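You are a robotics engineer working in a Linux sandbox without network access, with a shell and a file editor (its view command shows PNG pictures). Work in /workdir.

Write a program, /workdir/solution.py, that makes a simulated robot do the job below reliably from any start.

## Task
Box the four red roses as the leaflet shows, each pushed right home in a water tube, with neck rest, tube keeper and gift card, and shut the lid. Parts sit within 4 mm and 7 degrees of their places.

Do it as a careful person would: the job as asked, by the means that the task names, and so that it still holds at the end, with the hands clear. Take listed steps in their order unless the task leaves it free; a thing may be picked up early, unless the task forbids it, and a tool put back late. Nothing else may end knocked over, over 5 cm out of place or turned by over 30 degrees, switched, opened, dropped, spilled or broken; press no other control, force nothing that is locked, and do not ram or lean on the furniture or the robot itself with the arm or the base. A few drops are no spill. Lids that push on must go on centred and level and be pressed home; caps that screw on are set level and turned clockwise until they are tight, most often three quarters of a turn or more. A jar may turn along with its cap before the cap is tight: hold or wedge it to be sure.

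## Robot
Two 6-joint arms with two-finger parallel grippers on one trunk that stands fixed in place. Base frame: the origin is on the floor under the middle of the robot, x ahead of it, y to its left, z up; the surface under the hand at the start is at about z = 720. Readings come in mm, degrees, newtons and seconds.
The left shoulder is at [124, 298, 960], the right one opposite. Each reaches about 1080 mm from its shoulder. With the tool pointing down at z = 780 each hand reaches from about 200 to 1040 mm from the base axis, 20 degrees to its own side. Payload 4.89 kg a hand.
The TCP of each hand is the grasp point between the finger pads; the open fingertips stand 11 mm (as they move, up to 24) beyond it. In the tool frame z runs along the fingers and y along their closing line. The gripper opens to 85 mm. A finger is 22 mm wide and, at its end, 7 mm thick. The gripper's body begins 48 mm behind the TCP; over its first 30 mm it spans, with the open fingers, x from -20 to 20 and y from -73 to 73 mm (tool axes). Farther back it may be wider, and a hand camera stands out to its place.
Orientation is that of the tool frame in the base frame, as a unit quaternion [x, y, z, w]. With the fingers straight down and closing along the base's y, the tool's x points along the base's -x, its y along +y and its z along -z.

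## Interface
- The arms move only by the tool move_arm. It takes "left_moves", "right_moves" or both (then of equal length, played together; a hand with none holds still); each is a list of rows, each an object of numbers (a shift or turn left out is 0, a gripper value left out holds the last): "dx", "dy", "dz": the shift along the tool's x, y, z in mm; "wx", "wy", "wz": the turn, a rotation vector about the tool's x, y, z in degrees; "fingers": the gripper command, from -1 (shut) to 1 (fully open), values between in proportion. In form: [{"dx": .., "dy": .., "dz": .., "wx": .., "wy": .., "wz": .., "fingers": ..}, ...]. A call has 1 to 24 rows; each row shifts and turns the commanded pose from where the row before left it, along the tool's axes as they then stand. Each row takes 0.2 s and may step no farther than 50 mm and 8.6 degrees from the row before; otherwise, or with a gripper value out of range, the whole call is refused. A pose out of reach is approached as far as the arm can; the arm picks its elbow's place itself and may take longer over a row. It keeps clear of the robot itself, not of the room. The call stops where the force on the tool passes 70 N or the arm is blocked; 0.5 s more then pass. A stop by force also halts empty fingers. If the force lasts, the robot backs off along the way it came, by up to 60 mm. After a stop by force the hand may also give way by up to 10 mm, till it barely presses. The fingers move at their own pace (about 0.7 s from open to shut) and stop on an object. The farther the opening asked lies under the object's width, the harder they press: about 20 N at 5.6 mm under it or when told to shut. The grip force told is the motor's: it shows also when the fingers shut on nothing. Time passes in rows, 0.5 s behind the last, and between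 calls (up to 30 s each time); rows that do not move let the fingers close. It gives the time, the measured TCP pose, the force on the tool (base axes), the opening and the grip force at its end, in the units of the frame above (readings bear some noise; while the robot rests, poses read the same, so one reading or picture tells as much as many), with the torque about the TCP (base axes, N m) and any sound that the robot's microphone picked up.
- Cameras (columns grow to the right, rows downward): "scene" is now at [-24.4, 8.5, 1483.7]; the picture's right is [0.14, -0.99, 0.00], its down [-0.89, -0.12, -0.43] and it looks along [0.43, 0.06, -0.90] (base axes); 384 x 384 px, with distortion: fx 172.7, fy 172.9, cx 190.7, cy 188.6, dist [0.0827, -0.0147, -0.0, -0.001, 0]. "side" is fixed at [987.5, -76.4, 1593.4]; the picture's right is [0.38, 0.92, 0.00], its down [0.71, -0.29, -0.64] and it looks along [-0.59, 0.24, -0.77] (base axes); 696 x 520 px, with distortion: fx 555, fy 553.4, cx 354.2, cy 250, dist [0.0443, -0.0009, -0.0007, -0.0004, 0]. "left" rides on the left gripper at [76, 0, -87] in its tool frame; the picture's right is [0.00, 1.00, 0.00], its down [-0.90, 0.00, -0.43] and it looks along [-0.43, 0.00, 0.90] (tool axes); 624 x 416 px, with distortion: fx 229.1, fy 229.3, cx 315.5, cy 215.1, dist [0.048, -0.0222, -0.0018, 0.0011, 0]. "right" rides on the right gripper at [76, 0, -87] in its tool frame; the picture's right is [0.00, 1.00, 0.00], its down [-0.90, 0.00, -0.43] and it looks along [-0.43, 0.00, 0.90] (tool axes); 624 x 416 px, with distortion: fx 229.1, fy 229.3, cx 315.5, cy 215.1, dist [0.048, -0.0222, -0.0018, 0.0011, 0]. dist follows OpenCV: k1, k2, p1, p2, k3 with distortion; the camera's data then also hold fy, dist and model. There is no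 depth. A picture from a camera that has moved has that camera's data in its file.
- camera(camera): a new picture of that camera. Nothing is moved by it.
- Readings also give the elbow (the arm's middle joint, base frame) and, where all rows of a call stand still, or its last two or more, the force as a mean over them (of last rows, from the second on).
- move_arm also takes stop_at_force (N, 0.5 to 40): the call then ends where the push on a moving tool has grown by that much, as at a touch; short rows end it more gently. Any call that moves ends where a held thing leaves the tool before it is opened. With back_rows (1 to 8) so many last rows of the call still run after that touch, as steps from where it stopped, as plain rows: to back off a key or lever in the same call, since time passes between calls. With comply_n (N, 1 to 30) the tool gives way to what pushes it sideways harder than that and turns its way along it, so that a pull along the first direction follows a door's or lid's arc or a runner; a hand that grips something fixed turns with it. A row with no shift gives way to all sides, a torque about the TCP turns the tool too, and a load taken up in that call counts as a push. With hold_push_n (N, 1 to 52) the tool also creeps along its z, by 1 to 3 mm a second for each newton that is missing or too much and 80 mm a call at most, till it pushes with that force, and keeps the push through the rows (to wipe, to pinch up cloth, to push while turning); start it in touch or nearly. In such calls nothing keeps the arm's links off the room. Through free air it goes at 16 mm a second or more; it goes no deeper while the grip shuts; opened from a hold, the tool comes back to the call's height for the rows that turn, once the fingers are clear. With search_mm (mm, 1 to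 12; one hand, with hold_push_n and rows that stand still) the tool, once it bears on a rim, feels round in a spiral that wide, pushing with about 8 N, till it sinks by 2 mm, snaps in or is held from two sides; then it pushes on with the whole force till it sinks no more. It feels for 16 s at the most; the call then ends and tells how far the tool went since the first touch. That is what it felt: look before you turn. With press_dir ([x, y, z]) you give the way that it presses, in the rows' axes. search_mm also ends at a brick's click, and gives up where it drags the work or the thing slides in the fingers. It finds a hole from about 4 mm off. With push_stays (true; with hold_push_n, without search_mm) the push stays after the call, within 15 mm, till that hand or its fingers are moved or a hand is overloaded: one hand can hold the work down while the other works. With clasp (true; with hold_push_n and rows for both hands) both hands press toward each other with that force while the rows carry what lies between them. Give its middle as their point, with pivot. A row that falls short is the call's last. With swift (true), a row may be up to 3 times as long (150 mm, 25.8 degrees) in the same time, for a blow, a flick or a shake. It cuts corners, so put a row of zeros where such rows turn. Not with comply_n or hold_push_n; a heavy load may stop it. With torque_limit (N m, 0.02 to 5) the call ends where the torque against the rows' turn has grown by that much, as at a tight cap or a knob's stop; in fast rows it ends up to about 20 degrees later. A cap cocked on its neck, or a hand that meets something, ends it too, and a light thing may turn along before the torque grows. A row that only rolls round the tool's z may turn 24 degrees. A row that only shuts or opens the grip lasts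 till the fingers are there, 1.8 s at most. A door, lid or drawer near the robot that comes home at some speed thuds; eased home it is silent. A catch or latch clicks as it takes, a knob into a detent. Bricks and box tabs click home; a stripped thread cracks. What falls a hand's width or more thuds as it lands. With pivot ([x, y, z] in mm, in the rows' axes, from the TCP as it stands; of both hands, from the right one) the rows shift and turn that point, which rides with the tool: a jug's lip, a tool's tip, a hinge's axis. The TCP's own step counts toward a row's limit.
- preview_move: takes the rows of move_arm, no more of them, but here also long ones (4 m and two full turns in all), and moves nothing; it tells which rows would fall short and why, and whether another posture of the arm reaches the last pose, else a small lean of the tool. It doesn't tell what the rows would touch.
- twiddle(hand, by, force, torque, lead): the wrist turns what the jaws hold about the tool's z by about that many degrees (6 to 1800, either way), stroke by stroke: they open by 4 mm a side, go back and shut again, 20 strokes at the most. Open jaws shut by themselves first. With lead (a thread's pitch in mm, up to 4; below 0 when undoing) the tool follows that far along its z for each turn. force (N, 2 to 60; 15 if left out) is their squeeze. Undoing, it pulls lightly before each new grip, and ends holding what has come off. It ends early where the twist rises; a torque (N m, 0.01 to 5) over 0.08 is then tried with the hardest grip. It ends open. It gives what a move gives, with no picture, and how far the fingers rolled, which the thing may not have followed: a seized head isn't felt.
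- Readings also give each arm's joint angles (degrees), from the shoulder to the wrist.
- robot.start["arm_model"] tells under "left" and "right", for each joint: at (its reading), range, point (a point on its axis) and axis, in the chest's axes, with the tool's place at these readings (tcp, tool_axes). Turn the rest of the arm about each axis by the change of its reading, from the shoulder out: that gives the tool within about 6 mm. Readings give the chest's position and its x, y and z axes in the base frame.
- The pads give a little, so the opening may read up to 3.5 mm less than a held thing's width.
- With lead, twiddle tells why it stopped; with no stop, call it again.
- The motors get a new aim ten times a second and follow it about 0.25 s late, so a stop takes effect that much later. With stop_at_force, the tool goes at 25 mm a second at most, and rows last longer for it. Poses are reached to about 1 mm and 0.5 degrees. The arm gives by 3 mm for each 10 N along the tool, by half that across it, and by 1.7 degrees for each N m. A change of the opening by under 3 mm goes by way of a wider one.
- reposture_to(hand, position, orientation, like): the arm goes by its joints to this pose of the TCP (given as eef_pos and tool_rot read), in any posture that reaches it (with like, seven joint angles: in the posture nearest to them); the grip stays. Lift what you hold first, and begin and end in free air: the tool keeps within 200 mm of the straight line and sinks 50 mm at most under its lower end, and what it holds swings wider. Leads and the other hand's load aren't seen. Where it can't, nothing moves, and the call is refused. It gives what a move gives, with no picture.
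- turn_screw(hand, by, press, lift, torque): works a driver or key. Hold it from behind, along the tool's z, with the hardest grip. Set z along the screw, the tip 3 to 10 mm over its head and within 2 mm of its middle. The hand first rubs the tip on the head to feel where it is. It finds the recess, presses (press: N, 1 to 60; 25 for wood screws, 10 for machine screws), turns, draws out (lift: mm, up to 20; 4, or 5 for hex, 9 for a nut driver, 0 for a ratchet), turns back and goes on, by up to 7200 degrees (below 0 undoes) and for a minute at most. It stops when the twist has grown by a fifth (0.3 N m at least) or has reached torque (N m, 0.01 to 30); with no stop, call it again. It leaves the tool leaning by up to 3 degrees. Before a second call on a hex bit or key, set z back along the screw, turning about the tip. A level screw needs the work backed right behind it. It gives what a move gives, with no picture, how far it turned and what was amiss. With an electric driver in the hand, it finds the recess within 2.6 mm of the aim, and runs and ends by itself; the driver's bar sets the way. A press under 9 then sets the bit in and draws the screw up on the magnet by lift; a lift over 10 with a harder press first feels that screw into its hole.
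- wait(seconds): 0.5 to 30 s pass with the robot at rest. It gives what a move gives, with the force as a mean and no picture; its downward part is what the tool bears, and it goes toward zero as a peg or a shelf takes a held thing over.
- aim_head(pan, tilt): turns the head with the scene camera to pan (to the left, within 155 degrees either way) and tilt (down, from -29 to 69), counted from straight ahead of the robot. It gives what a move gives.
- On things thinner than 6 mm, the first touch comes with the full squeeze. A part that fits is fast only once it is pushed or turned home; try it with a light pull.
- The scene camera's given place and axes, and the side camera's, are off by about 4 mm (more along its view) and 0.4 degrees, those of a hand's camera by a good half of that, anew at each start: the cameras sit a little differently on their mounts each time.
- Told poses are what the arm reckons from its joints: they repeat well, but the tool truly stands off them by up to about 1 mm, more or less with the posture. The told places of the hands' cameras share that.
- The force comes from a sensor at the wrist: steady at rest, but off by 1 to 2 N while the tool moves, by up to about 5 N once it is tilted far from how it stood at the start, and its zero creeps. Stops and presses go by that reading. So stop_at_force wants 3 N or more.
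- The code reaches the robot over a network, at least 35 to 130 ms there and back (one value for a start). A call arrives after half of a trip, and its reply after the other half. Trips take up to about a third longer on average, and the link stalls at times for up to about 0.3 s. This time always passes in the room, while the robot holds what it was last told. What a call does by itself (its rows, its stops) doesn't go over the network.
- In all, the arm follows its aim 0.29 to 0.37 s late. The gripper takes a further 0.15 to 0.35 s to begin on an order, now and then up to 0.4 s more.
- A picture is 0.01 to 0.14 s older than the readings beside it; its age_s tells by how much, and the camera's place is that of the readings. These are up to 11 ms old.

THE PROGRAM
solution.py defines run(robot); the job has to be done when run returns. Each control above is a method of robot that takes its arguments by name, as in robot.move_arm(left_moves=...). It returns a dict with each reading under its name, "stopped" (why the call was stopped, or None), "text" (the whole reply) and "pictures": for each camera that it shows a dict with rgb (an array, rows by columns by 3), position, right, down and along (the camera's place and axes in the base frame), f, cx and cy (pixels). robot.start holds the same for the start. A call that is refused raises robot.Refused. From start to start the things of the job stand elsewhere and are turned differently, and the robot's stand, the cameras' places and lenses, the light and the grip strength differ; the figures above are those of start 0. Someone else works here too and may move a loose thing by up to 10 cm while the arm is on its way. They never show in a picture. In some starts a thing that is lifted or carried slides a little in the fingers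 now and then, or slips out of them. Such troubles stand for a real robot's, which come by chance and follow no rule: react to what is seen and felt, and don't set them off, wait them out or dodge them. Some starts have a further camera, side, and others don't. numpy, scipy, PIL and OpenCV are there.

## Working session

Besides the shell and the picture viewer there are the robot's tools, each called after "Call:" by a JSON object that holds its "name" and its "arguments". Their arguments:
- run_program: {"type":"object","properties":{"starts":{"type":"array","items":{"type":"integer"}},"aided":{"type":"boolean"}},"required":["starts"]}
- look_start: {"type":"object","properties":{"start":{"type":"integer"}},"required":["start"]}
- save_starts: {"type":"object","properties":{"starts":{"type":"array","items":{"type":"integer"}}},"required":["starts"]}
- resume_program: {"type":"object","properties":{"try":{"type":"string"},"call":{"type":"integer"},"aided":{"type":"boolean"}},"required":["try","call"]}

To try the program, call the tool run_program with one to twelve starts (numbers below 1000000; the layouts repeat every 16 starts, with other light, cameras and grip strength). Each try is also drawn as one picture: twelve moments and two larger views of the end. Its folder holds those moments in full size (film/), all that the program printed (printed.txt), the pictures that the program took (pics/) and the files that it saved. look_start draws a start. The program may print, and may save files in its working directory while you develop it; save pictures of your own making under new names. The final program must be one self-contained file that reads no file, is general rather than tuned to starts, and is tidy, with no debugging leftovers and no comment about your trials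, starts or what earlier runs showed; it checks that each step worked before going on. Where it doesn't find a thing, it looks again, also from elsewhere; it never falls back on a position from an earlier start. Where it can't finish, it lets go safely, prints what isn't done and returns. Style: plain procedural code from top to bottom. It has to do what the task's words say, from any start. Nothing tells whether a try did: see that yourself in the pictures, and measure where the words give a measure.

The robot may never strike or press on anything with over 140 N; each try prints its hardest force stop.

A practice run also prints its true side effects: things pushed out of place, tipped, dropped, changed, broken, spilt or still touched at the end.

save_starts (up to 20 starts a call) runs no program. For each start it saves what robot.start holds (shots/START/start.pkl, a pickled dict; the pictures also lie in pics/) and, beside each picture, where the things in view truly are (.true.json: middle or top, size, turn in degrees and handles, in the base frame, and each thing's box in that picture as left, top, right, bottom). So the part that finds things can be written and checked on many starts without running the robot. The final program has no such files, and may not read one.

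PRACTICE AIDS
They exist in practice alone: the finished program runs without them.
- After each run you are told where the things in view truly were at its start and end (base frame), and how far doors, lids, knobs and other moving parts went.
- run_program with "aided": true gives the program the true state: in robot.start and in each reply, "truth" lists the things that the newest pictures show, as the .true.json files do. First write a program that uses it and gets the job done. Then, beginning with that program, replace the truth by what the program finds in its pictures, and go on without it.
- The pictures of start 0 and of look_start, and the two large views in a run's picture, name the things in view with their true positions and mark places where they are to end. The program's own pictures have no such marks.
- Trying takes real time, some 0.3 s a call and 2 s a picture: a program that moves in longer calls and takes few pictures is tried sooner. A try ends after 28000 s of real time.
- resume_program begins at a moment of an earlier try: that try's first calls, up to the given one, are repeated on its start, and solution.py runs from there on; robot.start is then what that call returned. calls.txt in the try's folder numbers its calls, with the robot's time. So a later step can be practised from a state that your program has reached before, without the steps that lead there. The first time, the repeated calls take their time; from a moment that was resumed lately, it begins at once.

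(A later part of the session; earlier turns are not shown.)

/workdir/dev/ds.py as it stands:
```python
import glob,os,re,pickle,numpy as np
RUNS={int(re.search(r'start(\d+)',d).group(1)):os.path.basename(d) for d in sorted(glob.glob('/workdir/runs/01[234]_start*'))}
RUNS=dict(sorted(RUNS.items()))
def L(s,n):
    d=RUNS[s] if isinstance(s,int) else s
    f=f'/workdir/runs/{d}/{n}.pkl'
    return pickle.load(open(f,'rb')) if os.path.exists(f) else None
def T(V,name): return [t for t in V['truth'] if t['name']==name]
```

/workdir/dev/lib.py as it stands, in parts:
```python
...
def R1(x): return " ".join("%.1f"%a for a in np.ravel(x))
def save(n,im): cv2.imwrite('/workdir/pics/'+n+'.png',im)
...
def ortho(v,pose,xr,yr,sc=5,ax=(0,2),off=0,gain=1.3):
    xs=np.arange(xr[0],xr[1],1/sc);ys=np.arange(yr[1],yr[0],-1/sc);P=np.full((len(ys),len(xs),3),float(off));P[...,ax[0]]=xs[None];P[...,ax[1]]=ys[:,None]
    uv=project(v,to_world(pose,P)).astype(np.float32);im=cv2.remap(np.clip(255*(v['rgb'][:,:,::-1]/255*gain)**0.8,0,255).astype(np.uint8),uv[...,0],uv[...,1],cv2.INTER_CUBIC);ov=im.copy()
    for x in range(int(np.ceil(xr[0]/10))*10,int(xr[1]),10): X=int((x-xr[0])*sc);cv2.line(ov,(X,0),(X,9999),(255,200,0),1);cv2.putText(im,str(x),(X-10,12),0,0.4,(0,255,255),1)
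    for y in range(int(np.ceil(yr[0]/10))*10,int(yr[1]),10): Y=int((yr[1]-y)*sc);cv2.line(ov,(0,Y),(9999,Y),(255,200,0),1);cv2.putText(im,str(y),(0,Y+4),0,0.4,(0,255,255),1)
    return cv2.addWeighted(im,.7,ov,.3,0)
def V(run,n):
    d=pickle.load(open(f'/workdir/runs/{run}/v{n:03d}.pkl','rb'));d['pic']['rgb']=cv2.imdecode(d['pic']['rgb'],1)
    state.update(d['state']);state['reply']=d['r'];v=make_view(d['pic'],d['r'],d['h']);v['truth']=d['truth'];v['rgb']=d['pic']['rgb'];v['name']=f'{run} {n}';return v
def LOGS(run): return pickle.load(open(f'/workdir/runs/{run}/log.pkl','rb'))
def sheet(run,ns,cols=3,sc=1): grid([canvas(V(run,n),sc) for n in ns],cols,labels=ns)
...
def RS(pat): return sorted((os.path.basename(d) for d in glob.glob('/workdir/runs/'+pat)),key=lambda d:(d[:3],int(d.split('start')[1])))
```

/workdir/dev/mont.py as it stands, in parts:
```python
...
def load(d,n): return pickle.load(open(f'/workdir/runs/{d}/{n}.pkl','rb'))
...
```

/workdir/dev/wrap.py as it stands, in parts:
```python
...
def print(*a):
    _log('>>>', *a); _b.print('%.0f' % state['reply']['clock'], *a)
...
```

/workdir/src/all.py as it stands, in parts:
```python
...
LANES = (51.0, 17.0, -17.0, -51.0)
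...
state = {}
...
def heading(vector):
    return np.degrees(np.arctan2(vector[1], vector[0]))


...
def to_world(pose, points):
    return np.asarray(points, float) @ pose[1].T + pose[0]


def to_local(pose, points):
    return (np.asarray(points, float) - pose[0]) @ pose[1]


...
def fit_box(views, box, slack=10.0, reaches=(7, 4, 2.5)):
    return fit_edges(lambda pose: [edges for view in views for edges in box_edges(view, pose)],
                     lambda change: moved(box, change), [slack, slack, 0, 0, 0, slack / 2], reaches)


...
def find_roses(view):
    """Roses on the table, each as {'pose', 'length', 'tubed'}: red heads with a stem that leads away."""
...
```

```bash
cd /workdir && awk '$1>330 && $1<700' runs/031_start54/out.txt | cut -c1-170 | head -120
```

```text
 341.4 LOOK 43 slot_plate/hover_over_box call 232
 341.4   fit slot_plate/hover_over_box/box_stays/fit_box q=0.87 d 0.3 0.0 0.0 a 0.0 @ 413.3 108.1 720.0
 353.1   touch slot_plate left 0.2 -0.5 -10.0 
 354.3   touch slot_plate left 0.3 -0.4 -10.0 
 364.0 LOOK 44 seat/near_place/inspect call 248
 364.0   fit seat/near_place/inspect/box_stays/fit_box q=0.93 d 0.2 -0.2 0.0 a 0.1 @ 413.0 108.2 720.0
 364.0   fit seat/near_place q=0.93 d 1.3 1.1 -1.9 a 0.1 @ 411.8 95.5 741.3
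 364.0   fit seat/near_place q=0.93 d 1.3 1.0 -13.6 a 0.1 @ 411.8 95.6 741.6
 364.0   fit seat/near_place q=0.86 d 0.8 0.2 -22.1 a 2.7 @ 412.3 96.4 745.1
 364.0 ===== rose 1
 371.5 LOOK 45 find_rose call 253
 371.5   fit find_rose/find_roses/fit_rose q=0.98 d -0.8 -2.3 -0.0 a 0.7 @ 167.0 -116.4 722.9
 371.5   fit find_rose/find_roses/fit_rose q=0.98 d -0.7 -1.3 -0.0 a 0.1 @ 165.5 -158.0 722.9
 371.5   fit find_rose/find_roses/fit_rose q=0.97 d -0.2 -1.0 -0.0 a 0.2 @ 165.8 -244.1 723.0
 371.5   fit find_rose/find_roses/fit_rose q=1.00 d -2.2 -2.7 -0.0 a 0.5 @ 165.9 -201.1 722.9
 378.1 LOOK 46 find_tube call 257
 378.1   fit find_tube/find_tubes q=0.98 d -0.0 0.2 3.1 a 0.0 @ 291.2 346.7 738.5
 378.1   fit find_tube/find_tubes q=1.00 d -0.0 0.2 1.3 a 0.0 @ 337.1 349.2 738.5
 378.1   fit find_tube/find_tubes q=1.00 d 0.0 0.3 -1.0 a 0.0 @ 429.3 354.4 738.5
 378.1   fit find_tube/find_tubes q=1.00 d -0.0 0.2 0.4 a 0.0 @ 383.2 351.6 738.5
 386.2 LOOK 47 take_rose/measure_rose call 261
 388.4 LOOK 48 take_rose/measure_rose call 264
 388.4   fit take_rose/measure_rose/fit_rose q=0.81 d 0.0 0.4 -0.0 a 0.3 @ 165.8 -243.7 723.0
 388.4   fit take_rose/measure_rose/fit_rose q=0.82 d 0.0 -0.0 -0.3 a 0.3 @ 165.8 -243.7 722.7
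 388.4   fit take_rose/measure_rose/fit_rose q=0.81 d 0.0 -0.0 -0.0 a 0.0 @ 165.8 -243.7 723.0
 388.4    lying_cut_end -1.8
 397.1   touch take_rose left -1.3 0.7 -1.3 
 401.9 LOOK 49 take_rose call 275
 401.9    held_cut_end 0.0
 405.8   unreachable push_into_tube 3 {'stopped': None, 'text': 'right hand would fall short: row 2, 3 (row 2: the arm would meet the other arm; short by 17.0 mm and 1.0 
 410.9 LOOK 50 push_into_tube call 280
 410.9    held_cut_end -6.0
 410.9 >>> rose 1: it has slid in the fingers.
 434.8 LOOK 51 find_rose call 295
 434.8   fit find_rose/find_roses/fit_rose q=1.00 d -2.8 -1.5 -0.0 a 0.5 @ 165.2 -116.4 722.8
 434.8   fit find_rose/find_roses/fit_rose q=0.96 d -0.7 -1.7 -0.0 a 0.4 @ 165.9 -158.7 722.9
 434.8   fit find_rose/find_roses/fit_rose q=0.95 d 0.5 0.1 0.0 a 1.0 @ 163.7 -243.7 723.0
 434.8   fit find_rose/find_roses/fit_rose q=0.99 d -3.2 0.1 -0.0 a 0.1 @ 165.1 -201.9 722.8
 441.0 LOOK 52 find_tube call 299
 441.0   fit find_tube/find_tubes q=1.00 d -0.0 0.3 3.1 a 0.0 @ 290.9 347.1 738.5
 441.0   fit find_tube/find_tubes q=0.98 d 0.0 0.3 -0.7 a 0.0 @ 428.9 354.8 738.5
 441.0   fit find_tube/find_tubes q=1.00 d -0.0 0.3 1.2 a 0.0 @ 337.0 349.6 738.5
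 441.0   fit find_tube/find_tubes q=1.00 d -0.0 -0.0 0.5 a 0.0 @ 383.0 352.0 738.5
 449.0 LOOK 53 take_rose/measure_rose call 303
 451.3 LOOK 54 take_rose/measure_rose call 306
 451.3   fit take_rose/measure_rose/fit_rose q=0.86 d 0.0 0.3 -0.0 a 0.5 @ 163.7 -243.4 723.0
 451.3   fit take_rose/measure_rose/fit_rose q=0.86 d 0.0 -0.1 0.0 a 0.9 @ 163.7 -243.6 723.1
 451.3   fit take_rose/measure_rose/fit_rose q=0.83 d 0.0 0.1 -0.0 a 0.0 @ 163.7 -243.4 723.0
 451.3    lying_cut_end -3.5
 461.0   touch take_rose left -0.7 -0.0 -1.7 
 465.6 LOOK 55 take_rose call 318
 465.6    held_cut_end 0.5
 470.4   unreachable push_into_tube 3 {'stopped': None, 'text': 'right hand would fall short: row 2, 3 (row 2: the arm would meet the other arm; short by 18.0 mm and 1.0 
 476.4 LOOK 56 push_into_tube call 323
 476.4    held_cut_end 0.5
 476.4   fit push_into_tube q=0.93 d 1.9 -0.0 -0.6 a 0.0 @ 291.6 347.1 740.4
 476.4   fit push_into_tube q=0.86 d -0.0 -0.1 0.1 a 0.0 @ 291.4 347.0 740.5
 489.0    heard: snap push_into_tube/move/move/play
 489.0   touch push_into_tube left 0.4 0.1 -5.5 
 501.5 LOOK 57 lay_rose/hover_over_box call 338
 501.5   fit lay_rose/hover_over_box/box_stays/fit_box q=0.92 d 0.7 -0.2 0.0 a 0.0 @ 413.1 107.7 720.0
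 501.5   fit lay_rose q=0.93 d 2.2 0.5 3.4 a 1.0 @ 466.2 270.0 802.9
 505.4   touch lay_rose left -0.5 -0.1 -11.4 
 508.6 LOOK 58 lay_rose/hover_over_box call 344
 508.6   fit lay_rose/hover_over_box/box_stays/fit_box q=0.95 d 1.1 -0.1 0.0 a 0.2 @ 413.2 107.3 720.0
 508.6   fit lay_rose q=0.91 d -0.0 0.5 3.3 a 1.3 @ 466.4 272.2 803.4
 516.7   touch lay_rose left -0.3 0.2 -10.5 
 522.1 LOOK 59 lay_rose call 355
 522.1   fit lay_rose/tube_offset q=0.97 d 0.5 -5.9 0.0 a 1.0 @ 461.2 271.5 750.5
 522.1    tube_offset 0.5 -5.5
 522.1 ===== rose 2
 529.6 LOOK 60 find_rose call 360
 529.6   fit find_rose/find_roses/fit_rose q=1.00 d -2.4 -2.3 -0.0 a 0.7 @ 165.9 -116.2 722.8
 529.6   fit find_rose/find_roses/fit_rose q=0.94 d -0.7 0.2 -0.0 a 0.2 @ 166.0 -158.9 722.9
 529.6   fit find_rose/find_roses/fit_rose q=1.00 d -2.5 -1.1 -0.0 a 0.3 @ 166.2 -202.7 722.8
 535.9 LOOK 61 find_tube call 364
 535.9   fit find_tube/find_tubes q=1.00 d 0.0 0.3 -0.8 a 0.0 @ 429.0 354.3 738.5
 535.9   fit find_tube/find_tubes q=1.00 d -0.0 0.3 1.4 a 0.0 @ 336.9 349.2 738.5
 535.9   fit find_tube/find_tubes q=1.00 d -0.0 0.0 0.7 a 0.0 @ 383.0 351.6 738.5
 543.6 LOOK 62 take_rose/measure_rose call 368
 545.8 LOOK 63 take_rose/measure_rose call 371
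 545.8   fit take_rose/measure_rose/fit_rose q=0.84 d 0.0 1.7 0.0 a 0.2 @ 166.2 -201.0 722.8
 545.8   fit take_rose/measure_rose/fit_rose q=0.84 d 0.0 0.0 1.1 a 0.2 @ 166.1 -200.9 723.9
 545.8   fit take_rose/measure_rose/fit_rose q=0.83 d 0.0 -0.1 -0.0 a 0.0 @ 166.1 -201.0 723.0
 545.8    lying_cut_end -2.8
 553.3   touch take_rose left -1.7 0.2 -3.2 
 557.9 LOOK 64 take_rose call 381
 557.9    held_cut_end 0.5
 561.6   unreachable push_into_tube 3 {'stopped': None, 'text': 'right hand would fall short: row 3 (row 3: the arm would meet the other arm; short by 93.0 mm and 0.0 deg
 566.9 LOOK 65 push_into_tube call 386
 566.9    held_cut_end 0.5
 566.9   fit push_into_tube q=0.93 d 1.9 -0.1 -0.3 a 0.0 @ 337.2 349.2 740.4
 566.9   fit push_into_tube q=0.84 d -0.0 -0.0 0.0 a 0.0 @ 337.2 349.1 740.5
 579.1    heard: snap push_into_tube/move/move/play
 595.8 LOOK 66 lay_rose/hover_over_box call 405
 595.8   fit lay_rose/hover_over_box/box_stays/fit_box q=0.55 d 1.6 4.3 0.0 a 1.3 @ 417.5 106.7 720.0
 597.9 LOOK 67 lay_rose/hover_over_box call 408
 597.9   fit lay_rose/hover_over_box/box_stays/fit_box q=0.57 d -0.3 0.0 0.0 a 0.0 @ 417.6 107.0 720.0
 597.9   fit lay_rose q=0.97 d 1.8 0.3 2.9 a 2.0 @ 436.0 269.6 803.3
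 601.4   touch lay_rose left -0.2 -0.3 -16.8 
 604.3 LOOK 68 lay_rose/hover_over_box call 414
 604.3   fit lay_rose/hover_over_box/box_stays/fit_box q=0.57 d -0.5 0.1 0.0 a 0.0 @ 417.6 107.2 720.0
 604.3   fit lay_rose q=0.98 d 0.1 0.3 3.4 a 1.6 @ 436.6 271.2 804.1
 607.9   touch lay_rose left 0.5 -0.3 -16.0 
 613.0 LOOK 69 lay_rose/hover_over_box call 422
 613.0   fit lay_rose/hover_over_box/box_stays/fit_box q=0.54 d -0.5 0.2 0.0 a 0.0 @ 417.7 107.2 720.0
 613.0   fit lay_rose q=0.98 d 0.1 0.4 4.9 a 2.0 @ 436.5 271.0 804.4
 617.6   touch lay_rose left 0.5 0.3 -16.3 
 620.5 LOOK 70 lay_rose/hover_over_box call 429
 620.5   fit lay_rose/hover_over_box/box_stays/fit_box q=0.57 d -0.2 0.2 0.0 a 0.1 @ 417.7 106.9 720.0
 620.5   fit lay_rose q=0.98 d 0.1 0.5 4.9 a 2.7 @ 436.9 270.8 805.7
 628.3   touch lay_rose left 0.7 0.1 -16.3 
 628.3 >>> rose 2: it does not settle in its lane.
 644.5   touch let_go/put_back left 0.2 -0.3 -13.4 
 655.7 LOOK 71 find_rose call 452
 655.7   fit find_rose/find_roses/fit_rose q=1.00 d -2.2 -2.1 -0.0 a 0.8 @ 165.6 -116.1 722.9
 655.7   fit find_rose/find_roses/fit_rose q=0.85 d -0.3 0.5 -0.0 a 0.6 @ 165.8 -158.6 723.0
 655.7   fit find_rose/find_roses/fit_rose q=0.98 d -5.1 1.2 -0.0 a 0.8 @ 171.4 -200.4 722.7
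 661.4 LOOK 72 take_rose/measure_rose call 456
 663.6 LOOK 73 take_rose/measure_rose call 459
```

```bash
cd /workdir && grep -n "rose 1" runs/031_start45/out.txt | head; awk '/===== rose 1/{f=1} f' runs/031_start45/out.txt | cut -c1-200 | head -70
```

```text
34: 128.7 ===== rose 1
56: 167.4 >>> rose 1: it slipped out of the fingers.
114: 293.5   MOVE FAILED take_rose/measure_rose 190.8 -378.6 798.7 at 192.2 -389.1 804.1 None ["right hand out of reach, approached as far as the arm can: row 2 (row 2: the arm would meet the robot's body; short by 12.0 mm and 0.0 degrees)"]
118: 296.2   MOVE FAILED find_rose 192.3 -389.2 900.0 at 192.3 -389.2 804.2 None ["right hand out of reach, approached as far as the arm can: row 1 (row 1: the arm would meet the robot's body; short by 32.0 mm and 0.0 degrees)"]
122: 299.0   MOVE FAILED find_rose 192.3 -389.2 900.0 at 192.3 -389.2 804.2 None ["right hand out of reach, approached as far as the arm can: row 1 (row 1: the arm would meet the robot's body; short by 32.0 mm and 0.0 degrees)"]
126: 301.8   MOVE FAILED find_rose 192.3 -389.2 900.0 at 192.3 -389.2 804.2 None ["right hand out of reach, approached as far as the arm can: row 1 (row 1: the arm would meet the robot's body; short by 32.0 mm and 0.0 degrees)"]
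130: 304.6   MOVE FAILED find_rose 192.3 -389.2 900.0 at 192.3 -389.2 804.2 None ["right hand out of reach, approached as far as the arm can: row 1 (row 1: the arm would meet the robot's body; short by 32.0 mm and 0.0 degrees)"]
134: 307.4   MOVE FAILED find_rose 192.3 -389.2 900.0 at 192.3 -389.2 804.2 None ["right hand out of reach, approached as far as the arm can: row 1 (row 1: the arm would meet the robot's body; short by 32.0 mm and 0.0 degrees)"]
138: 310.2   MOVE FAILED find_rose 192.3 -389.2 900.0 at 192.3 -389.2 804.2 None ["right hand out of reach, approached as far as the arm can: row 1 (row 1: the arm would meet the robot's body; short by 32.0 mm and 0.0 degrees)"]
 128.7 ===== rose 1
 136.8 LOOK 13 find_rose call 91
 136.8   fit find_rose/find_roses/fit_rose q=1.00 d -2.3 -0.6 -0.0 a 0.4 @ 165.8 -264.6 722.9
 136.8   fit find_rose/find_roses/fit_rose q=0.95 d 2.3 -1.5 -0.0 a 0.2 @ 167.9 -392.4 723.2
 136.8   fit find_rose/find_roses/fit_rose q=0.94 d 0.7 -0.2 -0.0 a 0.1 @ 166.8 -306.4 723.1
 136.8   fit find_rose/find_roses/fit_rose q=1.00 d -0.1 1.1 -0.0 a 0.4 @ 167.7 -351.0 723.0
 143.3 LOOK 14 find_tube call 95
 143.3   fit find_tube/find_tubes q=0.85 d 0.0 0.9 -5.8 a 0.0 @ 510.8 216.8 738.5
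 143.3   fit find_tube/find_tubes q=0.97 d 0.0 1.3 -3.5 a 0.0 @ 464.7 221.2 738.5
 143.3   fit find_tube/find_tubes q=0.98 d 0.0 1.2 -1.7 a 0.0 @ 418.6 225.5 738.5
 143.3   fit find_tube/find_tubes q=0.98 d 0.0 1.4 -0.5 a 0.0 @ 372.5 229.9 738.5
 150.9 LOOK 15 take_rose/measure_rose call 99
 153.2 LOOK 16 take_rose/measure_rose call 102
 153.2   fit take_rose/measure_rose/fit_rose q=0.99 d 0.0 0.3 -0.0 a 0.3 @ 167.9 -392.2 723.2
 153.2   fit take_rose/measure_rose/fit_rose q=0.90 d 0.0 0.1 -3.0 a 0.5 @ 168.2 -392.1 720.2
 153.2   fit take_rose/measure_rose/fit_rose q=0.97 d 0.0 -0.2 -0.0 a 0.1 @ 168.2 -392.3 723.0
 153.2    lying_cut_end -3.0
 158.9   touch take_rose left -1.1 0.8 -1.9 
 163.9 LOOK 17 take_rose call 110
 163.9    held_cut_end 0.0
 166.1    heard: thud take_rose/move/move/play
 167.4   MOVE FAILED take_rose 384.9 -50.6 968.5 at 309.5 -393.7 948.5 None []
 167.4 >>> rose 1: it slipped out of the fingers.
 175.0 LOOK 18 find_rose call 119
 175.0   fit find_rose/find_roses/fit_rose q=0.93 d -1.6 -0.9 -0.0 a 0.1 @ 166.7 -263.7 722.9
 175.0   fit find_rose/find_roses/fit_rose q=0.96 d 0.6 -0.4 -0.0 a 0.5 @ 167.0 -305.9 723.1
 175.0   fit find_rose/find_roses/fit_rose q=0.41 d 3.0 -0.1 -0.0 a 0.1 @ 66.4 -393.7 723.2
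 175.0   fit find_rose/find_roses/fit_rose q=0.98 d -1.5 -2.0 -0.0 a 1.0 @ 166.4 -350.2 722.9
 181.4 LOOK 19 find_tube call 123
 181.4   fit find_tube/find_tubes q=0.88 d 0.0 0.9 -5.6 a 0.0 @ 510.8 216.9 738.5
 181.4   fit find_tube/find_tubes q=0.98 d 0.0 1.1 -3.2 a 0.0 @ 464.7 221.1 738.5
 181.4   fit find_tube/find_tubes q=0.98 d 0.0 1.1 -1.7 a 0.0 @ 418.8 225.5 738.5
 181.4   fit find_tube/find_tubes q=1.00 d 0.0 1.3 -0.2 a 0.0 @ 372.5 229.8 738.5
 188.8 LOOK 20 take_rose/measure_rose call 127
 191.0 LOOK 21 take_rose/measure_rose call 130
 191.0   fit take_rose/measure_rose/fit_rose q=0.97 d 0.0 -0.5 0.0 a 0.3 @ 167.0 -306.5 723.1
 191.0   fit take_rose/measure_rose/fit_rose q=0.93 d 0.0 -0.0 -1.6 a 0.6 @ 167.1 -306.5 721.4
 191.0   fit take_rose/measure_rose/fit_rose q=0.92 d 0.0 -0.0 -0.0 a 0.0 @ 167.1 -306.5 723.0
 191.0    lying_cut_end -2.5
 196.6   touch take_rose left -2.0 -0.1 -1.8 
 201.8 LOOK 22 take_rose call 138
 201.8    held_cut_end 0.2
 210.7 LOOK 23 push_into_tube call 143
 210.7    held_cut_end 0.5
 210.7   fit push_into_tube q=0.90 d 2.7 -0.1 0.3 a 0.0 @ 372.2 229.7 741.2
 210.7   fit push_into_tube q=0.89 d 0.0 0.7 -0.8 a 0.0 @ 373.0 230.3 740.5
 219.2    heard: snap push_into_tube/move/move/play
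 219.2   touch push_into_tube left 0.3 0.1 -6.8 
 233.0 LOOK 24 lay_rose/hover_over_box call 155
 233.0   fit lay_rose/hover_over_box/box_stays/fit_box q=0.94 d 0.7 -0.3 0.0 a 0.0 @ 420.9 -31.3 720.0
 233.0   fit lay_rose q=0.89 d 1.8 0.7 3.3 a 0.7 @ 462.7 134.3 803.2
 239.5   touch lay_rose left -0.6 -0.4 -4.9 
 245.3 LOOK 25 lay_rose call 164
 245.3   fit lay_rose/tube_offset q=0.76 d -2.8 0.1 0.0 a 0.4 @ 462.7 139.4 750.5
 245.3    tube_offset -2.8 0.3
 245.3 ===== rose 2
 252.5 LOOK 26 find_rose call 169
 252.5   fit find_rose/find_roses/fit_rose q=0.97 d 3.9 -0.6 -0.0 a 0.2 @ 172.4 -263.0 723.3
 252.5   fit find_rose/find_roses/fit_rose q=0.84 d -0.0 -0.0 -0.0 a 0.3 @ 64.2 -391.2 723.0
 252.5   fit find_rose/find_roses/fit_rose q=0.97 d 1.0 -2.2 -0.0 a 0.9 @ 168.9 -349.5 723.1
 258.8 LOOK 27 find_tube call 173
 258.8   fit find_tube/find_tubes q=0.90 d 0.0 1.0 -6.5 a 0.0 @ 512.5 216.6 738.5
 258.8   fit find_tube/find_tubes q=0.97 d 0.0 1.4 -3.6 a 0.0 @ 466.1 221.4 738.5
 258.8   fit find_tube/find_tubes q=0.98 d 0.0 1.1 -1.7 a 0.0 @ 420.1 225.8 738.5
 266.8 LOOK 28 take_rose/measure_rose call 177
 269.0 LOOK 29 take_rose/measure_rose call 180
 269.0   fit take_rose/measure_rose/fit_rose q=0.00 d 0.0 0.0 0.0 a 0.0 @ 64.2 -391.2 723.0
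 269.0   fit take_rose/measure_rose/fit_rose q=0.00 d 0.0 0.0 0.0 a 0.0 @ 64.2 -391.2 723.0
 269.0   fit take_rose/measure_rose/fit_rose q=0.00 d 0.0 0.0 0.0 a 0.0 @ 64.2 -391.2 723.0
 269.0    lying_cut_end 30.0
```

```bash
cd /workdir/dev && python -c "
from lib import *
sheet('031_start54',[57,58,59,66],cols=2,sc=1.4)
L=LOGS('031_start54')
for i in range(336,358): print(i+1,L[i][0],'%.1f'%L[i][1],L[i][2],R1(L[i][3][0]),L[i][4],L[i][6])
"; grep -h "touch lay_rose" ../runs/031_*/out.txt ../runs/027_*/out.txt | awk '{print $NF}' | sort -n | tr '\n' ' '
```

```text
337 wait 501.5 lay_rose/hover_over_box/look 459.8 176.3 814.7 6.0 None
338 camera 501.5 lay_rose/hover_over_box/look 459.8 176.3 814.7 6.0 None
339 move_arm 502.9 lay_rose/move/move/play 460.7 178.4 800.2 6.0 None
340 move_arm 505.4 lay_rose/move/move/play 460.7 178.3 772.5 6.0 stopped in row 9 (right hand): the force on the tool changed by as much as was asked; the commanded pose now lies on the row's line, as far along as the tool got
341 move_arm 506.2 lay_rose/hover_over_box/move/move/play 459.1 178.2 815.1 6.0 None
342 move_arm 507.3 lay_rose/hover_over_box/settle/play 460.1 178.4 815.0 6.0 None
343 wait 508.6 lay_rose/hover_over_box/look 460.1 178.5 815.0 6.0 None
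344 camera 508.6 lay_rose/hover_over_box/look 460.1 178.5 815.0 6.0 None
345 move_arm 509.9 lay_rose/move/move/play 460.3 178.5 800.5 6.0 None
346 move_arm 511.0 lay_rose/settle/play 460.4 177.6 800.4 6.0 None
347 move_arm 512.0 lay_rose/settle/play 460.3 178.6 799.1 6.0 None
348 move_arm 513.1 lay_rose/settle/play 460.3 178.3 801.0 6.0 None
349 move_arm 514.1 lay_rose/settle/play 460.7 177.4 799.6 6.0 None
350 move_arm 516.7 lay_rose/move/move/play 460.5 178.0 771.6 6.0 stopped in row 10 (right hand): the force on the tool changed by as much as was asked; the commanded pose now lies on the row's line, as far along as the tool got
351 move_arm 518.1 lay_rose/set_gap/play 459.7 177.9 772.2 12.7 None
352 move_arm 519.4 lay_rose/back_away/move/move/play 450.9 161.5 794.6 12.7 None
353 move_arm 521.0 lay_rose/move/move/play 440.5 160.9 864.2 12.7 None
354 wait 522.1 lay_rose/look 440.6 160.9 864.3 12.7 None
355 camera 522.1 lay_rose/look 440.6 160.9 864.3 12.7 None
356 move_arm 523.2 find_rose/move/move/play 440.9 161.3 899.9 12.7 None
357 move_arm 525.0 find_rose/set_gap/play 440.8 161.3 900.1 84.8 None
358 move_arm 528.5 find_rose/move/move/play 366.4 -180.7 1034.5 84.8 None
-19.1 -18.8 -18.4 -18.4 -18.3 -18.1 -18.1 -18.1 -18.0 -18.0 -17.9 -17.9 -17.9 -17.8 -17.8 -17.7 -17.7 -17.6 -17.5 -17.5 -16.8 -16.7 -16.7 -16.7 -16.6 -16.5 -16.4 -16.3 -16.3 -16.2 -16.1 -16.0 -11.4 -10.5 -7.6 -7.2 -6.3 -5.9 -5.2 -5.1 -5.1 -4.9 -4.9 -4.8 -4.8 -4.7 -4.6 -4.6 -4.6 -4.6 -4.5 -4.5 -4.5 -4.5 -4.5 -4.5 -4.4 -4.4 -4.4 -4.4 -4.4 -4.4 -4.4 -4.4 -4.4 -4.4 -4.4 -4.3 -4.3 -4.3 -4.3 -4.3 -4.3 -4.3 -4.3 -4.3 -4.3 -4.3 -4.3 -4.2 -4.2 -4.2 -4.2 -4.2 -4.2 -4.2 -4.2 -4.2 -4.2 -4.2 -4.2 -4.1 -4.1 -4.1 -4.1 -4.1 -4.1 -4.1 -4.1 -4.0 -4.0 -4.0 -4.0 -4.0 -4.0 -4.0 -4.0 -4.0 -4.0 -3.9 -3.9 -3.9 -3.9 -3.9 -3.8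 -3.8 -3.6 -3.5 -3.4 
```

View /workdir/pics/a.png

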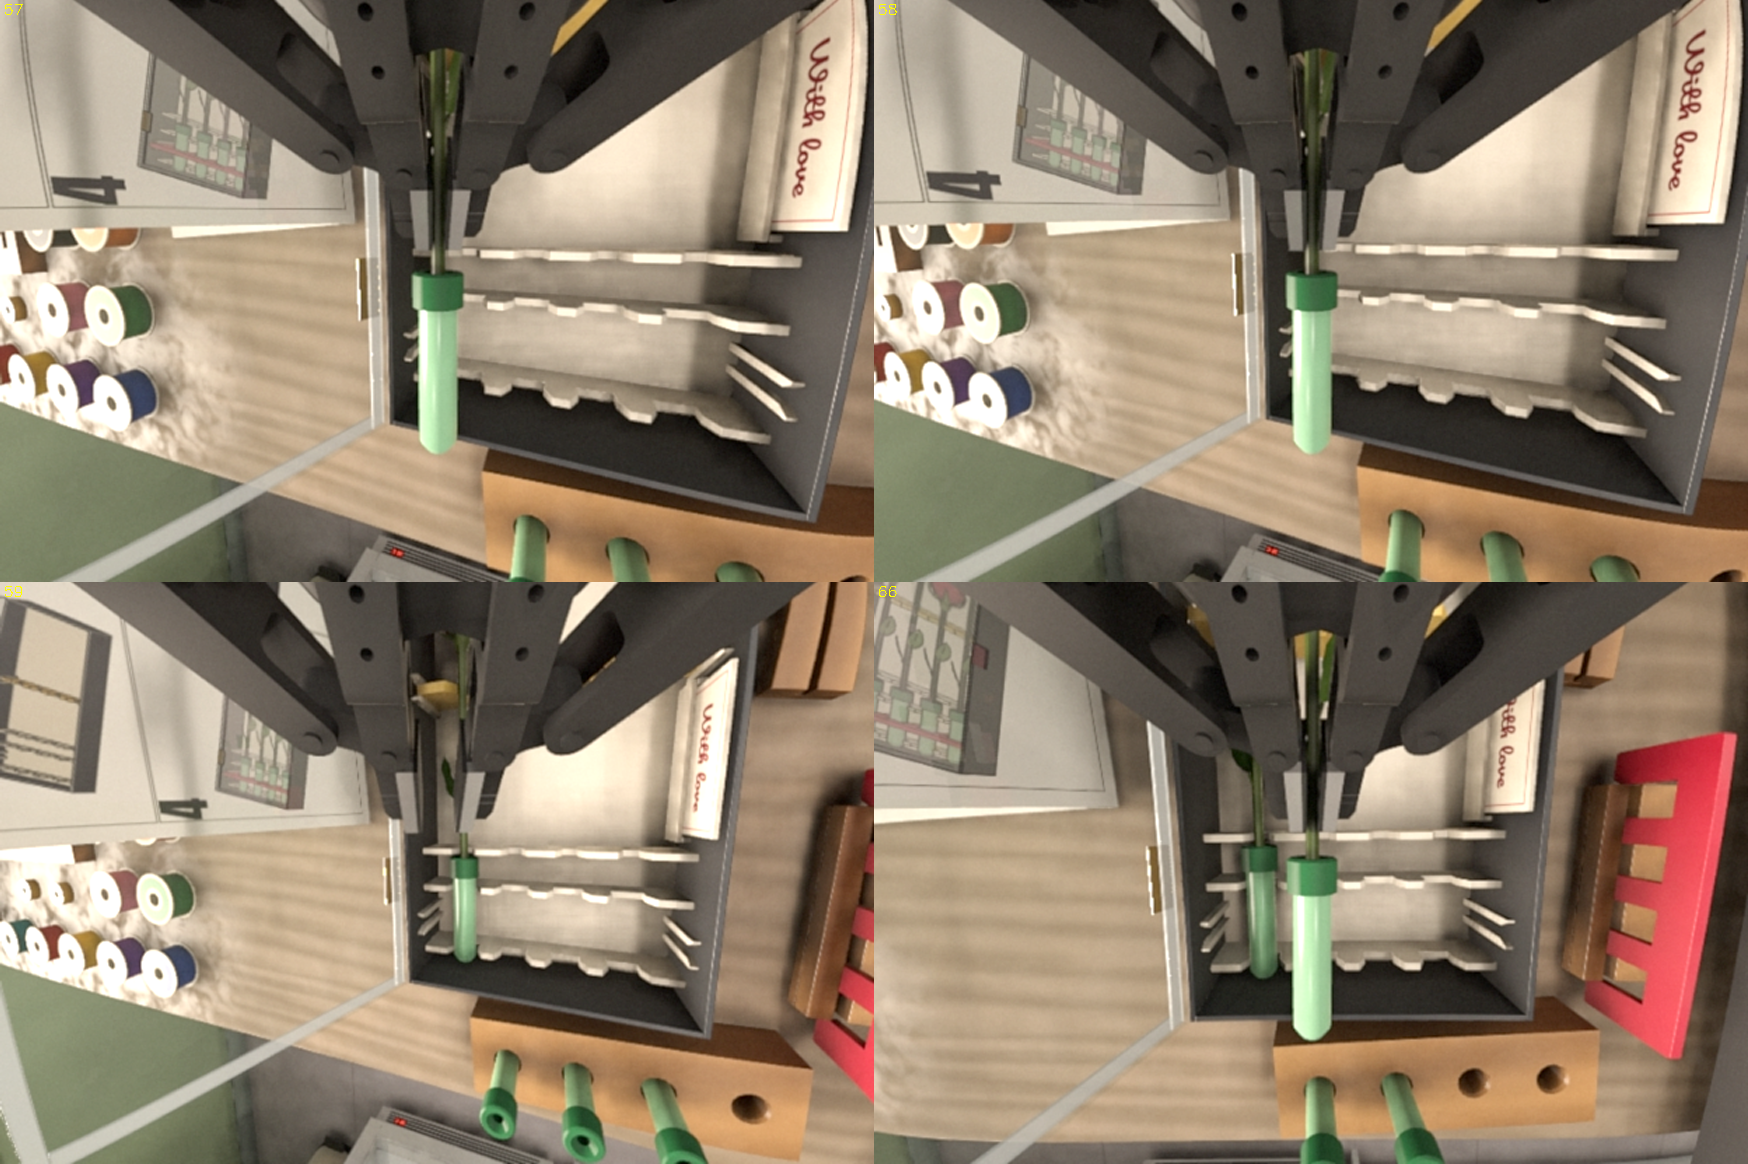

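```bash
cd /workdir/dev && cat > q1.py <<'E'
from lib import *
rows=[]
for run in RS('031_*')+RS('027_*')+RS('024_*'):
    L=LOGS(run);lines=open(f'/workdir/runs/{run}/out.txt').read().split('\n');lane=None;n=None
    for i,l in enumerate(lines):
        if '===== rose' in l: lane=int(l.split()[-1])-1
        if 'LOOK' in l and 'lay_rose/hover' in l: n=int(l.split()[2]);c=int(l.split()[-1])
        if 'touch lay_rose' in l:
            if run=='031_start54' and lane>0: continue
            d=pickle.load(open(f'/workdir/runs/{run}/v{n:03d}.pkl','rb'));box=d['state']['box']
            k=[j for j in range(c,len(L)) if L[j][6]][0];P=L[k][3]
            tip=to_local(box,to_world(P,(0,0,21)))
            off=[x for x in lines[i+1:i+6] if '  tube_offset' in x]
            rows.append((lane,float(l.split()[-1]),tip[0],tip[1]-LANES[lane],tip[2],run,off[0].split()[-2:] if off else ''))
for r in sorted(rows,key=lambda r:r[1])[:16]: print(r[0],R1(r[1:5]),*r[5:])
for lane in range(4):
    a=np.array([r[1:5] for r in rows if r[0]==lane]);print(lane,len(a),'median',R1(np.median(a,0)),'min',R1(a.min(0)),'max',R1(a.max(0)))
print('by u'); 
for r in sorted(rows,key=lambda r:r[2])[:14]: print(r[0],R1(r[1:5]),*r[5:])
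v=V('031_start54',59);b=state['box'];print(b[0],heading(b[1][:,0]))
for sl,re in((3,(5,3,2)),(10,(7,4,2.5)),(10,(12,7,4,2.5))):
  for n in (59,66):
    v=V('031_start54',n);p,q=fit_box([v],b,sl,re);print(n,sl,re,R1(p[0]),'%.1f %.2f'%(heading(p[1][:,0]),q))
E
python q1.py
```

```text
0 -11.4 -82.8 1.1 36.4 031_start54 
0 -10.5 -82.6 1.0 35.6 031_start54 ['0.5', '-5.5']
0 -7.6 -81.3 0.8 32.3 027_start32 ['-1.9', '-2.5']
0 -7.5 -80.1 0.4 33.5 024_start23 ['-2.2', '0.9']
1 -7.2 -82.5 -0.5 33.5 027_start33 ['-4.2', '-0.7']
2 -6.3 -81.2 1.0 31.1 027_start42 ['-1.4', '-0.4']
0 -6.1 -81.5 0.7 30.9 024_start28 ['-2.4', '-0.7']
2 -5.9 -81.4 -0.1 30.7 027_start32 ['-1.5', '-1.1']
2 -5.2 -81.5 0.1 29.7 027_start43 ['-1.7', '0.1']
1 -5.1 -79.2 0.0 31.3 031_start46 ['-2.0', '-0.7']
0 -5.1 -78.7 -0.0 29.8 027_start39 ['0.4', '0.4']
0 -5.0 -78.2 0.4 30.0 024_start20 ['-0.8', '0.2']
0 -4.9 -81.0 1.3 29.8 031_start45 ['-2.8', '0.3']
1 -4.9 -79.4 0.2 31.3 031_start53 ['-1.2', '0.7']
3 -4.9 -79.9 0.3 30.9 024_start28 ['-2.3', '1.0']
3 -4.8 -79.6 0.8 31.0 031_start46 ['-3.2', '0.3']
0 36 median -4.3 -80.4 0.7 29.3 min -11.4 -82.8 -0.2 28.1 max -3.6 -78.2 1.3 36.4
1 33 median -4.3 -79.7 0.2 30.6 min -7.2 -82.5 -0.7 29.6 max -3.5 -78.1 0.8 33.5
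2 33 median -4.2 -80.7 0.3 29.0 min -6.3 -82.1 -0.5 28.2 max -3.4 -77.7 1.0 31.1
3 33 median -4.3 -80.0 0.3 30.6 min -4.9 -81.9 -0.4 29.7 max -3.9 -78.4 0.8 31.3
by u
0 -11.4 -82.8 1.1 36.4 031_start54 
0 -10.5 -82.6 1.0 35.6 031_start54 ['0.5', '-5.5']
1 -7.2 -82.5 -0.5 33.5 027_start33 ['-4.2', '-0.7']
2 -3.8 -82.1 0.4 29.0 027_start38 ['-1.7', '-0.1']
3 -4.0 -81.9 0.6 30.6 027_start33 ['-1.9', '-1.0']
2 -3.8 -81.9 0.8 28.3 027_start41 ['-1.1', '0.8']
0 -3.8 -81.6 1.0 28.4 024_start19 ['-2.3', '-0.0']
0 -4.2 -81.5 0.9 29.3 024_start25 ['-2.3', '-0.2']
0 -6.1 -81.5 0.7 30.9 024_start28 ['-2.4', '-0.7']
0 -4.4 -81.5 0.5 29.5 031_start48 ['-1.7', '0.5']
2 -5.2 -81.5 0.1 29.7 027_start43 ['-1.7', '0.1']
3 -4.3 -81.5 0.4 30.8 027_start38 ['-1.9', '-0.5']
0 -4.5 -81.5 0.8 29.4 027_start35 ['-1.4', '0.3']
2 -5.9 -81.4 -0.1 30.7 027_start32 ['-1.5', '-1.1']
[413.28 108.38 720.  ] -91.01573738119738
59 3 (5, 3, 2) 415.9 107.0 720.0 -89.7 0.51
66 3 (5, 3, 2) 417.5 106.7 720.0 -89.8 0.55
59 10 (7, 4, 2.5) 409.4 106.8 720.0 -90.1 0.90
66 10 (7, 4, 2.5) 409.5 106.5 720.0 -90.1 0.96
59 10 (12, 7, 4, 2.5) 409.4 106.8 720.0 -90.1 0.90
66 10 (12, 7, 4, 2.5) 409.5 106.5 720.0 -90.0 0.96
```

```bash
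cd /workdir/dev && cat score.py; python score.py '027_*' | cut -c1-260; cat > q2.py <<'E'
from lib import *
v=V('031_start45',16);print([ (t['name'],t.get('centre')) for t in (v['truth'] or [])][:3])
ims=[]
for run,n in (('031_start45',13),('031_start54',45)):
    v=V(run,n);rs=find_roses(v)
    for r in rs[:2]: ims.append(ortho(v,r['pose'],(-10,340),(-35,35),4,ax=(0,1)))
v=V('031_start45',15);r=[r for r in find_roses(V('031_start45',13)) if r['pose'][0][1]<-380][0]
v=V('031_start45',15);ims.append(ortho(v,r['pose'],(-10,340),(-35,35),4,ax=(0,1)))
save('a',np.vstack(ims))
E
python q2.py
```

```text
from lib import *
import sys
PL={'neck rest':[(11.8,0,23.2)],'tube keeper':[(-145,0,31.2)],'gift card':[(-42.7,-78.7,31.2)]}
for run in RS(sys.argv[1]):
    Lg=LOGS(run);last={}
    for l in Lg:
        if l[5]:
            g={}
            for t in l[5]: g.setdefault(t['name'],[]).append(t)
            b=g.get('long rose box')
            if not b: continue
            box=on_table(*b[0]['centre'][:2],b[0]['yaw'])
            for k,ts in g.items():
                if len(ts)>=len(last.get(k,(0,[]))[1]): last[k]=(l[1],[to_local(box,t['centre']) for t in ts],ts)
    s=run
    for k,p in PL.items(): s+=' | %s %s'%(k[-4:],R1(last[k][1][0]-p[0]))
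    s+=' | tubes '+' '.join('(%.0f %.0f %.0f)'%tuple(p) for p in sorted(last['water tube'][1],key=lambda p:-p[1]))
    s+=' | roses '+' '.join('(%.0f %.0f %.0f)'%tuple(p) for p in sorted(last['long red rose'][1]+last['short red rose'][1],key=lambda p:-p[1]))
    print(s)
027_start32 | rest 1.2 0.5 -0.2 | eper 0.9 -1.0 -0.2 | card 0.4 -0.8 -0.2 | tubes (-139 49 30) (-139 16 32) (-138 -18 30) (-138 -51 32) | roses (-33 51 30) (2 17 30) (-33 -17 30) (3 -51 30)
027_start33 | rest 0.2 1.2 -0.2 | eper -1.0 -0.5 -0.2 | card -0.9 -1.1 -0.2 | tubes (-138 51 30) (-139 17 32) (-137 -18 30) (-138 -51 32) | roses (-32 51 30) (1 18 30) (-32 -17 30) (3 -51 30)
027_start34 | rest -0.8 0.6 -0.2 | eper -0.1 0.1 -0.2 | card -1.1 0.2 -0.2 | tubes (-138 51 30) (-138 18 32) (-140 -17 30) (-140 -50 32) | roses (-33 51 30) (2 18 30) (-34 -17 30) (1 -51 30)
027_start35 | rest 0.2 -0.2 -0.2 | eper -1.0 -0.5 -0.2 | card -1.7 -0.5 -0.2 | tubes (-138 52 30) (-139 17 32) (-139 -18 30) (-140 -51 32) | roses (-32 52 30) (1 17 30) (-33 -17 30) (1 -51 30)
027_start36 | rest 0.2 0.6 -0.2 | eper -1.2 0.3 -0.2 | card -0.2 -0.7 -0.2 | tubes (-139 52 30) (-139 18 32) (-139 -16 30) (-140 -50 32) | roses (-33 52 30) (1 18 30) (-34 -16 30) (2 -50 30)
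027_start37 | rest -124.8 -166.0 1.8 | eper 31.0 -130.0 1.8 | card 2.7 -1.3 8.8 | tubes (-246 65 46) (-244 19 46) (-243 -27 46) (-241 -73 46) | roses (225 -19 13) (311 -19 13) (268 -54 14) (354 -54 14)
027_start38 | rest 0.2 1.2 -0.2 | eper -0.0 0.5 -0.2 | card 0.1 -1.1 -0.2 | tubes (-138 52 30) (-138 18 32) (-139 -17 30) (-137 -51 32) | roses (-32 51 30) (3 19 30) (-33 -17 30) (4 -51 30)
027_start39 | rest 0.2 -0.0 -0.2 | eper 0.0 0.0 -0.2 | card -0.3 0.7 -0.2 | tubes (-137 52 30) (-137 17 32) (-137 -17 30) (-137 -50 32) | roses (-31 51 30) (3 16 30) (-31 -18 30) (3 -51 30)
027_start40 | rest 0.2 1.2 -0.2 | eper -0.0 0.5 -0.2 | card 0.1 -0.1 -0.2 | tubes (-137 53 30) (-137 18 32) (-137 -17 30) (-136 -49 32) | roses (-31 52 30) (4 18 30) (-31 -16 30) (4 -50 30)
027_start41 | rest 1.2 0.1 -0.2 | eper -0.4 -1.7 -0.2 | card -0.5 -1.4 -0.2 | tubes (-138 51 30) (-138 17 32) (-138 -18 30) (-138 -51 32) | roses (-32 51 30) (3 17 30) (-33 -17 30) (2 -51 30)
027_start42 | rest 0.2 0.4 -0.2 | eper -0.1 0.9 -0.2 | card 0.4 0.2 -0.2 | tubes (-138 52 30) (-139 18 32) (-138 -17 30) (-139 -50 32) | roses (-33 52 30) (2 18 30) (-33 -16 30) (2 -51 30)
027_start43 | rest 0.2 1.0 -0.2 | eper -1.0 2.0 -0.2 | card -1.3 0.7 -0.2 | tubes (-138 53 30) (-139 19 32) (-140 -15 30) (-140 -49 32) | roses (-32 53 30) (2 18 30) (-34 -15 30) (1 -50 30)
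[]
```

View /workdir/pics/a.png

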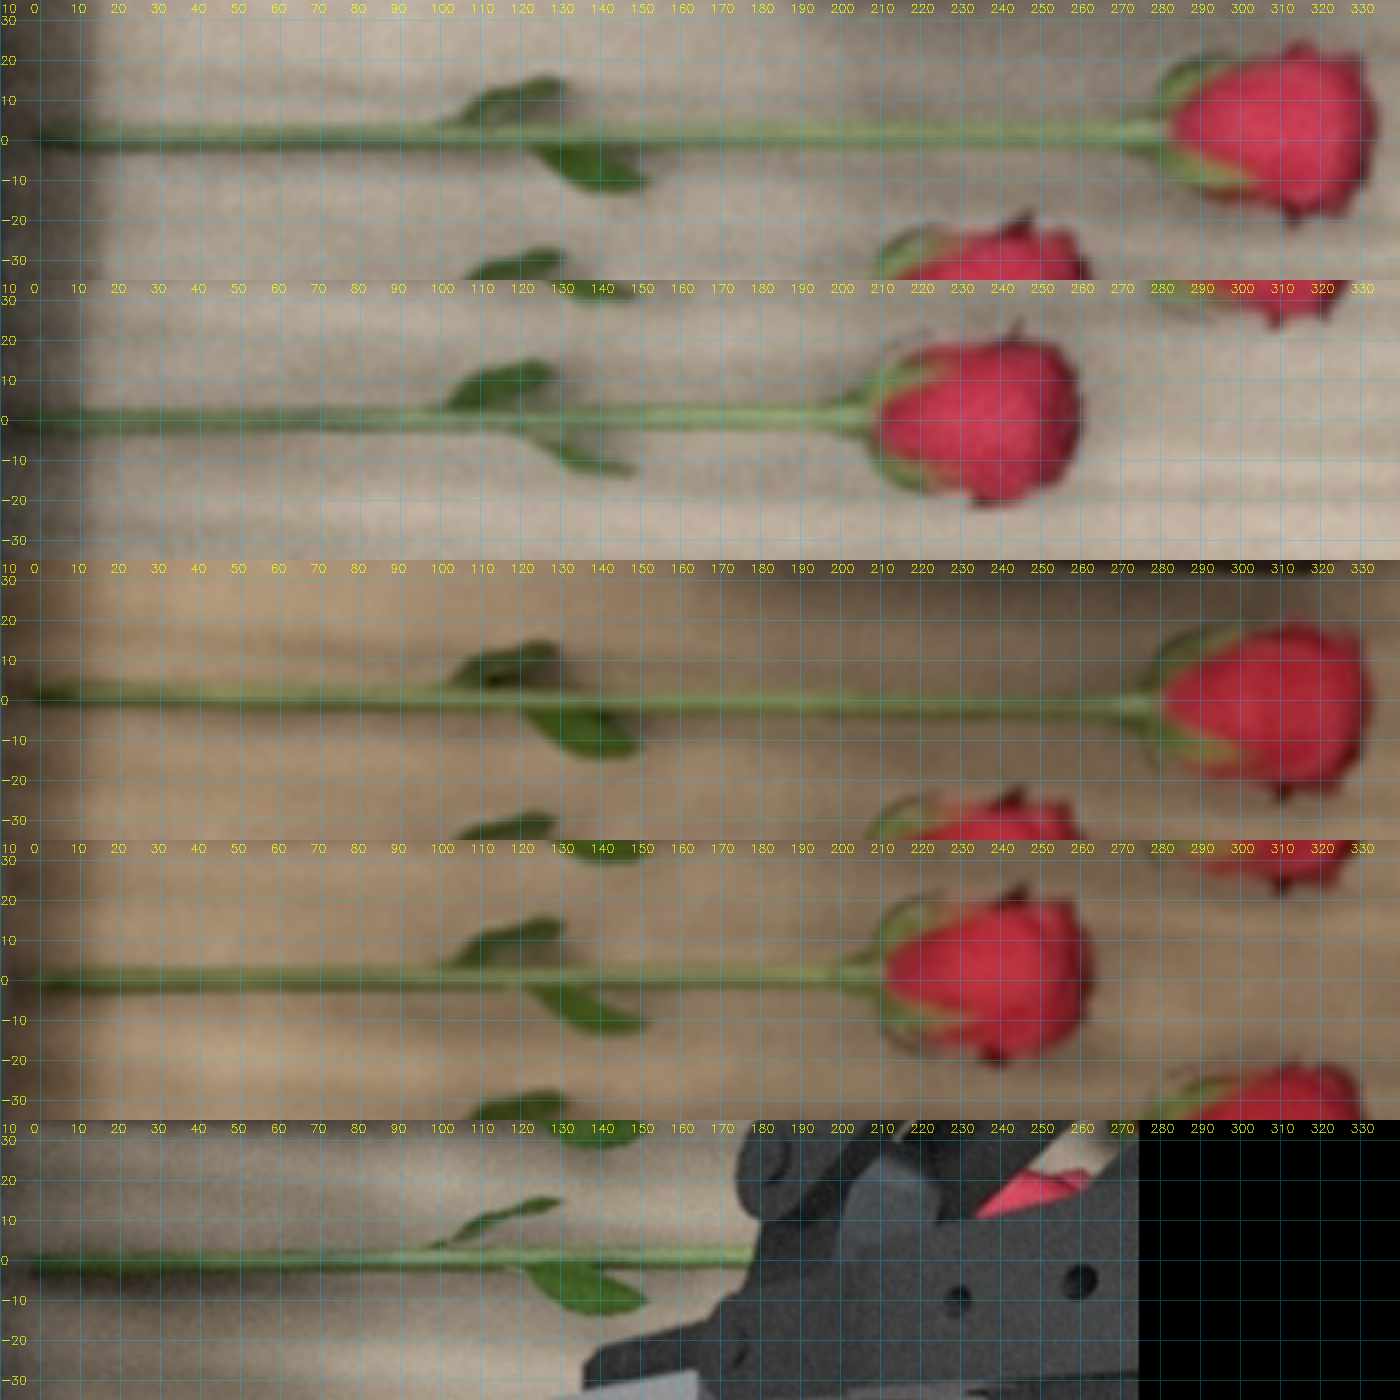

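```bash
cd /workdir && for f in runs/0{1[5-9],2[0-4],27,31}_*/out.txt; do grep -H -B2 "slipped out" $f 2>/dev/null | grep -v "^--" | grep -E "MOVE FAILED|thud|slipped" | cut -c6-190; done | grep -B2 "rose .: it slipped" | head -70; ls runs | cut -c1-3 | uniq -c | tr '\n' ' '
```

```text
020_start3/out.txt- 440.0   MOVE FAILED take_rose 310.6 -173.5 776.4 at 310.8 -173.4 776.5 None []
020_start3/out.txt: 440.0 >>> rose 4: it slipped out of the fingers.
020_start4/out.txt- 175.3   MOVE FAILED take_rose 360.4 -443.5 777.6 at 359.8 -443.1 777.1 None []
020_start4/out.txt: 175.3 >>> rose 1: it slipped out of the fingers.
--
023_start4/out.txt:  54.7 >>> gift card: it slipped out of the fingers.
024_start31/out.txt- 614.1   MOVE FAILED take_rose 412.0 -213.5 776.5 at 411.6 -213.2 776.8 None []
024_start31/out.txt: 614.1 >>> rose 4: it slipped out of the fingers.
--
031_start45/out.txt- 166.1    heard: thud take_rose/move/move/play
031_start45/out.txt- 167.4   MOVE FAILED take_rose 384.9 -50.6 968.5 at 309.5 -393.7 948.5 None []
031_start45/out.txt: 167.4 >>> rose 1: it slipped out of the fingers.
031_start46/out.txt- 476.6    heard: thud take_rose/move/move/play
031_start46/out.txt- 477.9   MOVE FAILED take_rose 430.2 -41.7 970.2 at 409.5 -117.8 971.0 None []
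031_start46/out.txt: 477.9 >>> rose 4: it slipped out of the fingers.
031_start53/out.txt- 483.5   MOVE FAILED take_rose 329.5 -156.9 812.7 at 330.4 -157.5 813.1 None []
031_start53/out.txt: 483.5 >>> rose 3: it slipped out of the fingers.
      1 002       1 003       1 004       1 005       1 006       1 007       1 008       1 009       1 010       1 011       2 012       6 013      12 014      12 015       2 016       1 017       1 018       1 019      12 020      10 021       3 022       2 023      12 024       8 025       8 026      12 027       8 028       6 029       6 030      12 031 
```

```bash
cd /workdir && ls runs/031_start45 runs/031_start45/film | head -60 | tr '\n' ' '; ls shots | tr '\n' ' '
```

```text
runs/031_start45: calls.txt film film.png log.pkl out.txt pics printed.txt solution.py v001.pkl v002.pkl v003.pkl v004.pkl v005.pkl v006.pkl v007.pkl v008.pkl v009.pkl v010.pkl v011.pkl v012.pkl v013.pkl v014.pkl v015.pkl v016.pkl v017.pkl v018.pkl v019.pkl v020.pkl v021.pkl v022.pkl v023.pkl v024.pkl v025.pkl v026.pkl v027.pkl v028.pkl v029.pkl v030.pkl v031.pkl v032.pkl  runs/031_start45/film: 00_0s.png 01_22s.png 02_47s.png 03_65s.png 04_82s.png 05_106s.png 06_128s.png 07_159s.png 08_188s.png 09_221s.png 10_273s.png 11_314s.png 0 1 10 11 12 13 14 15 2 3 4 5 6 7 8 9 
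```

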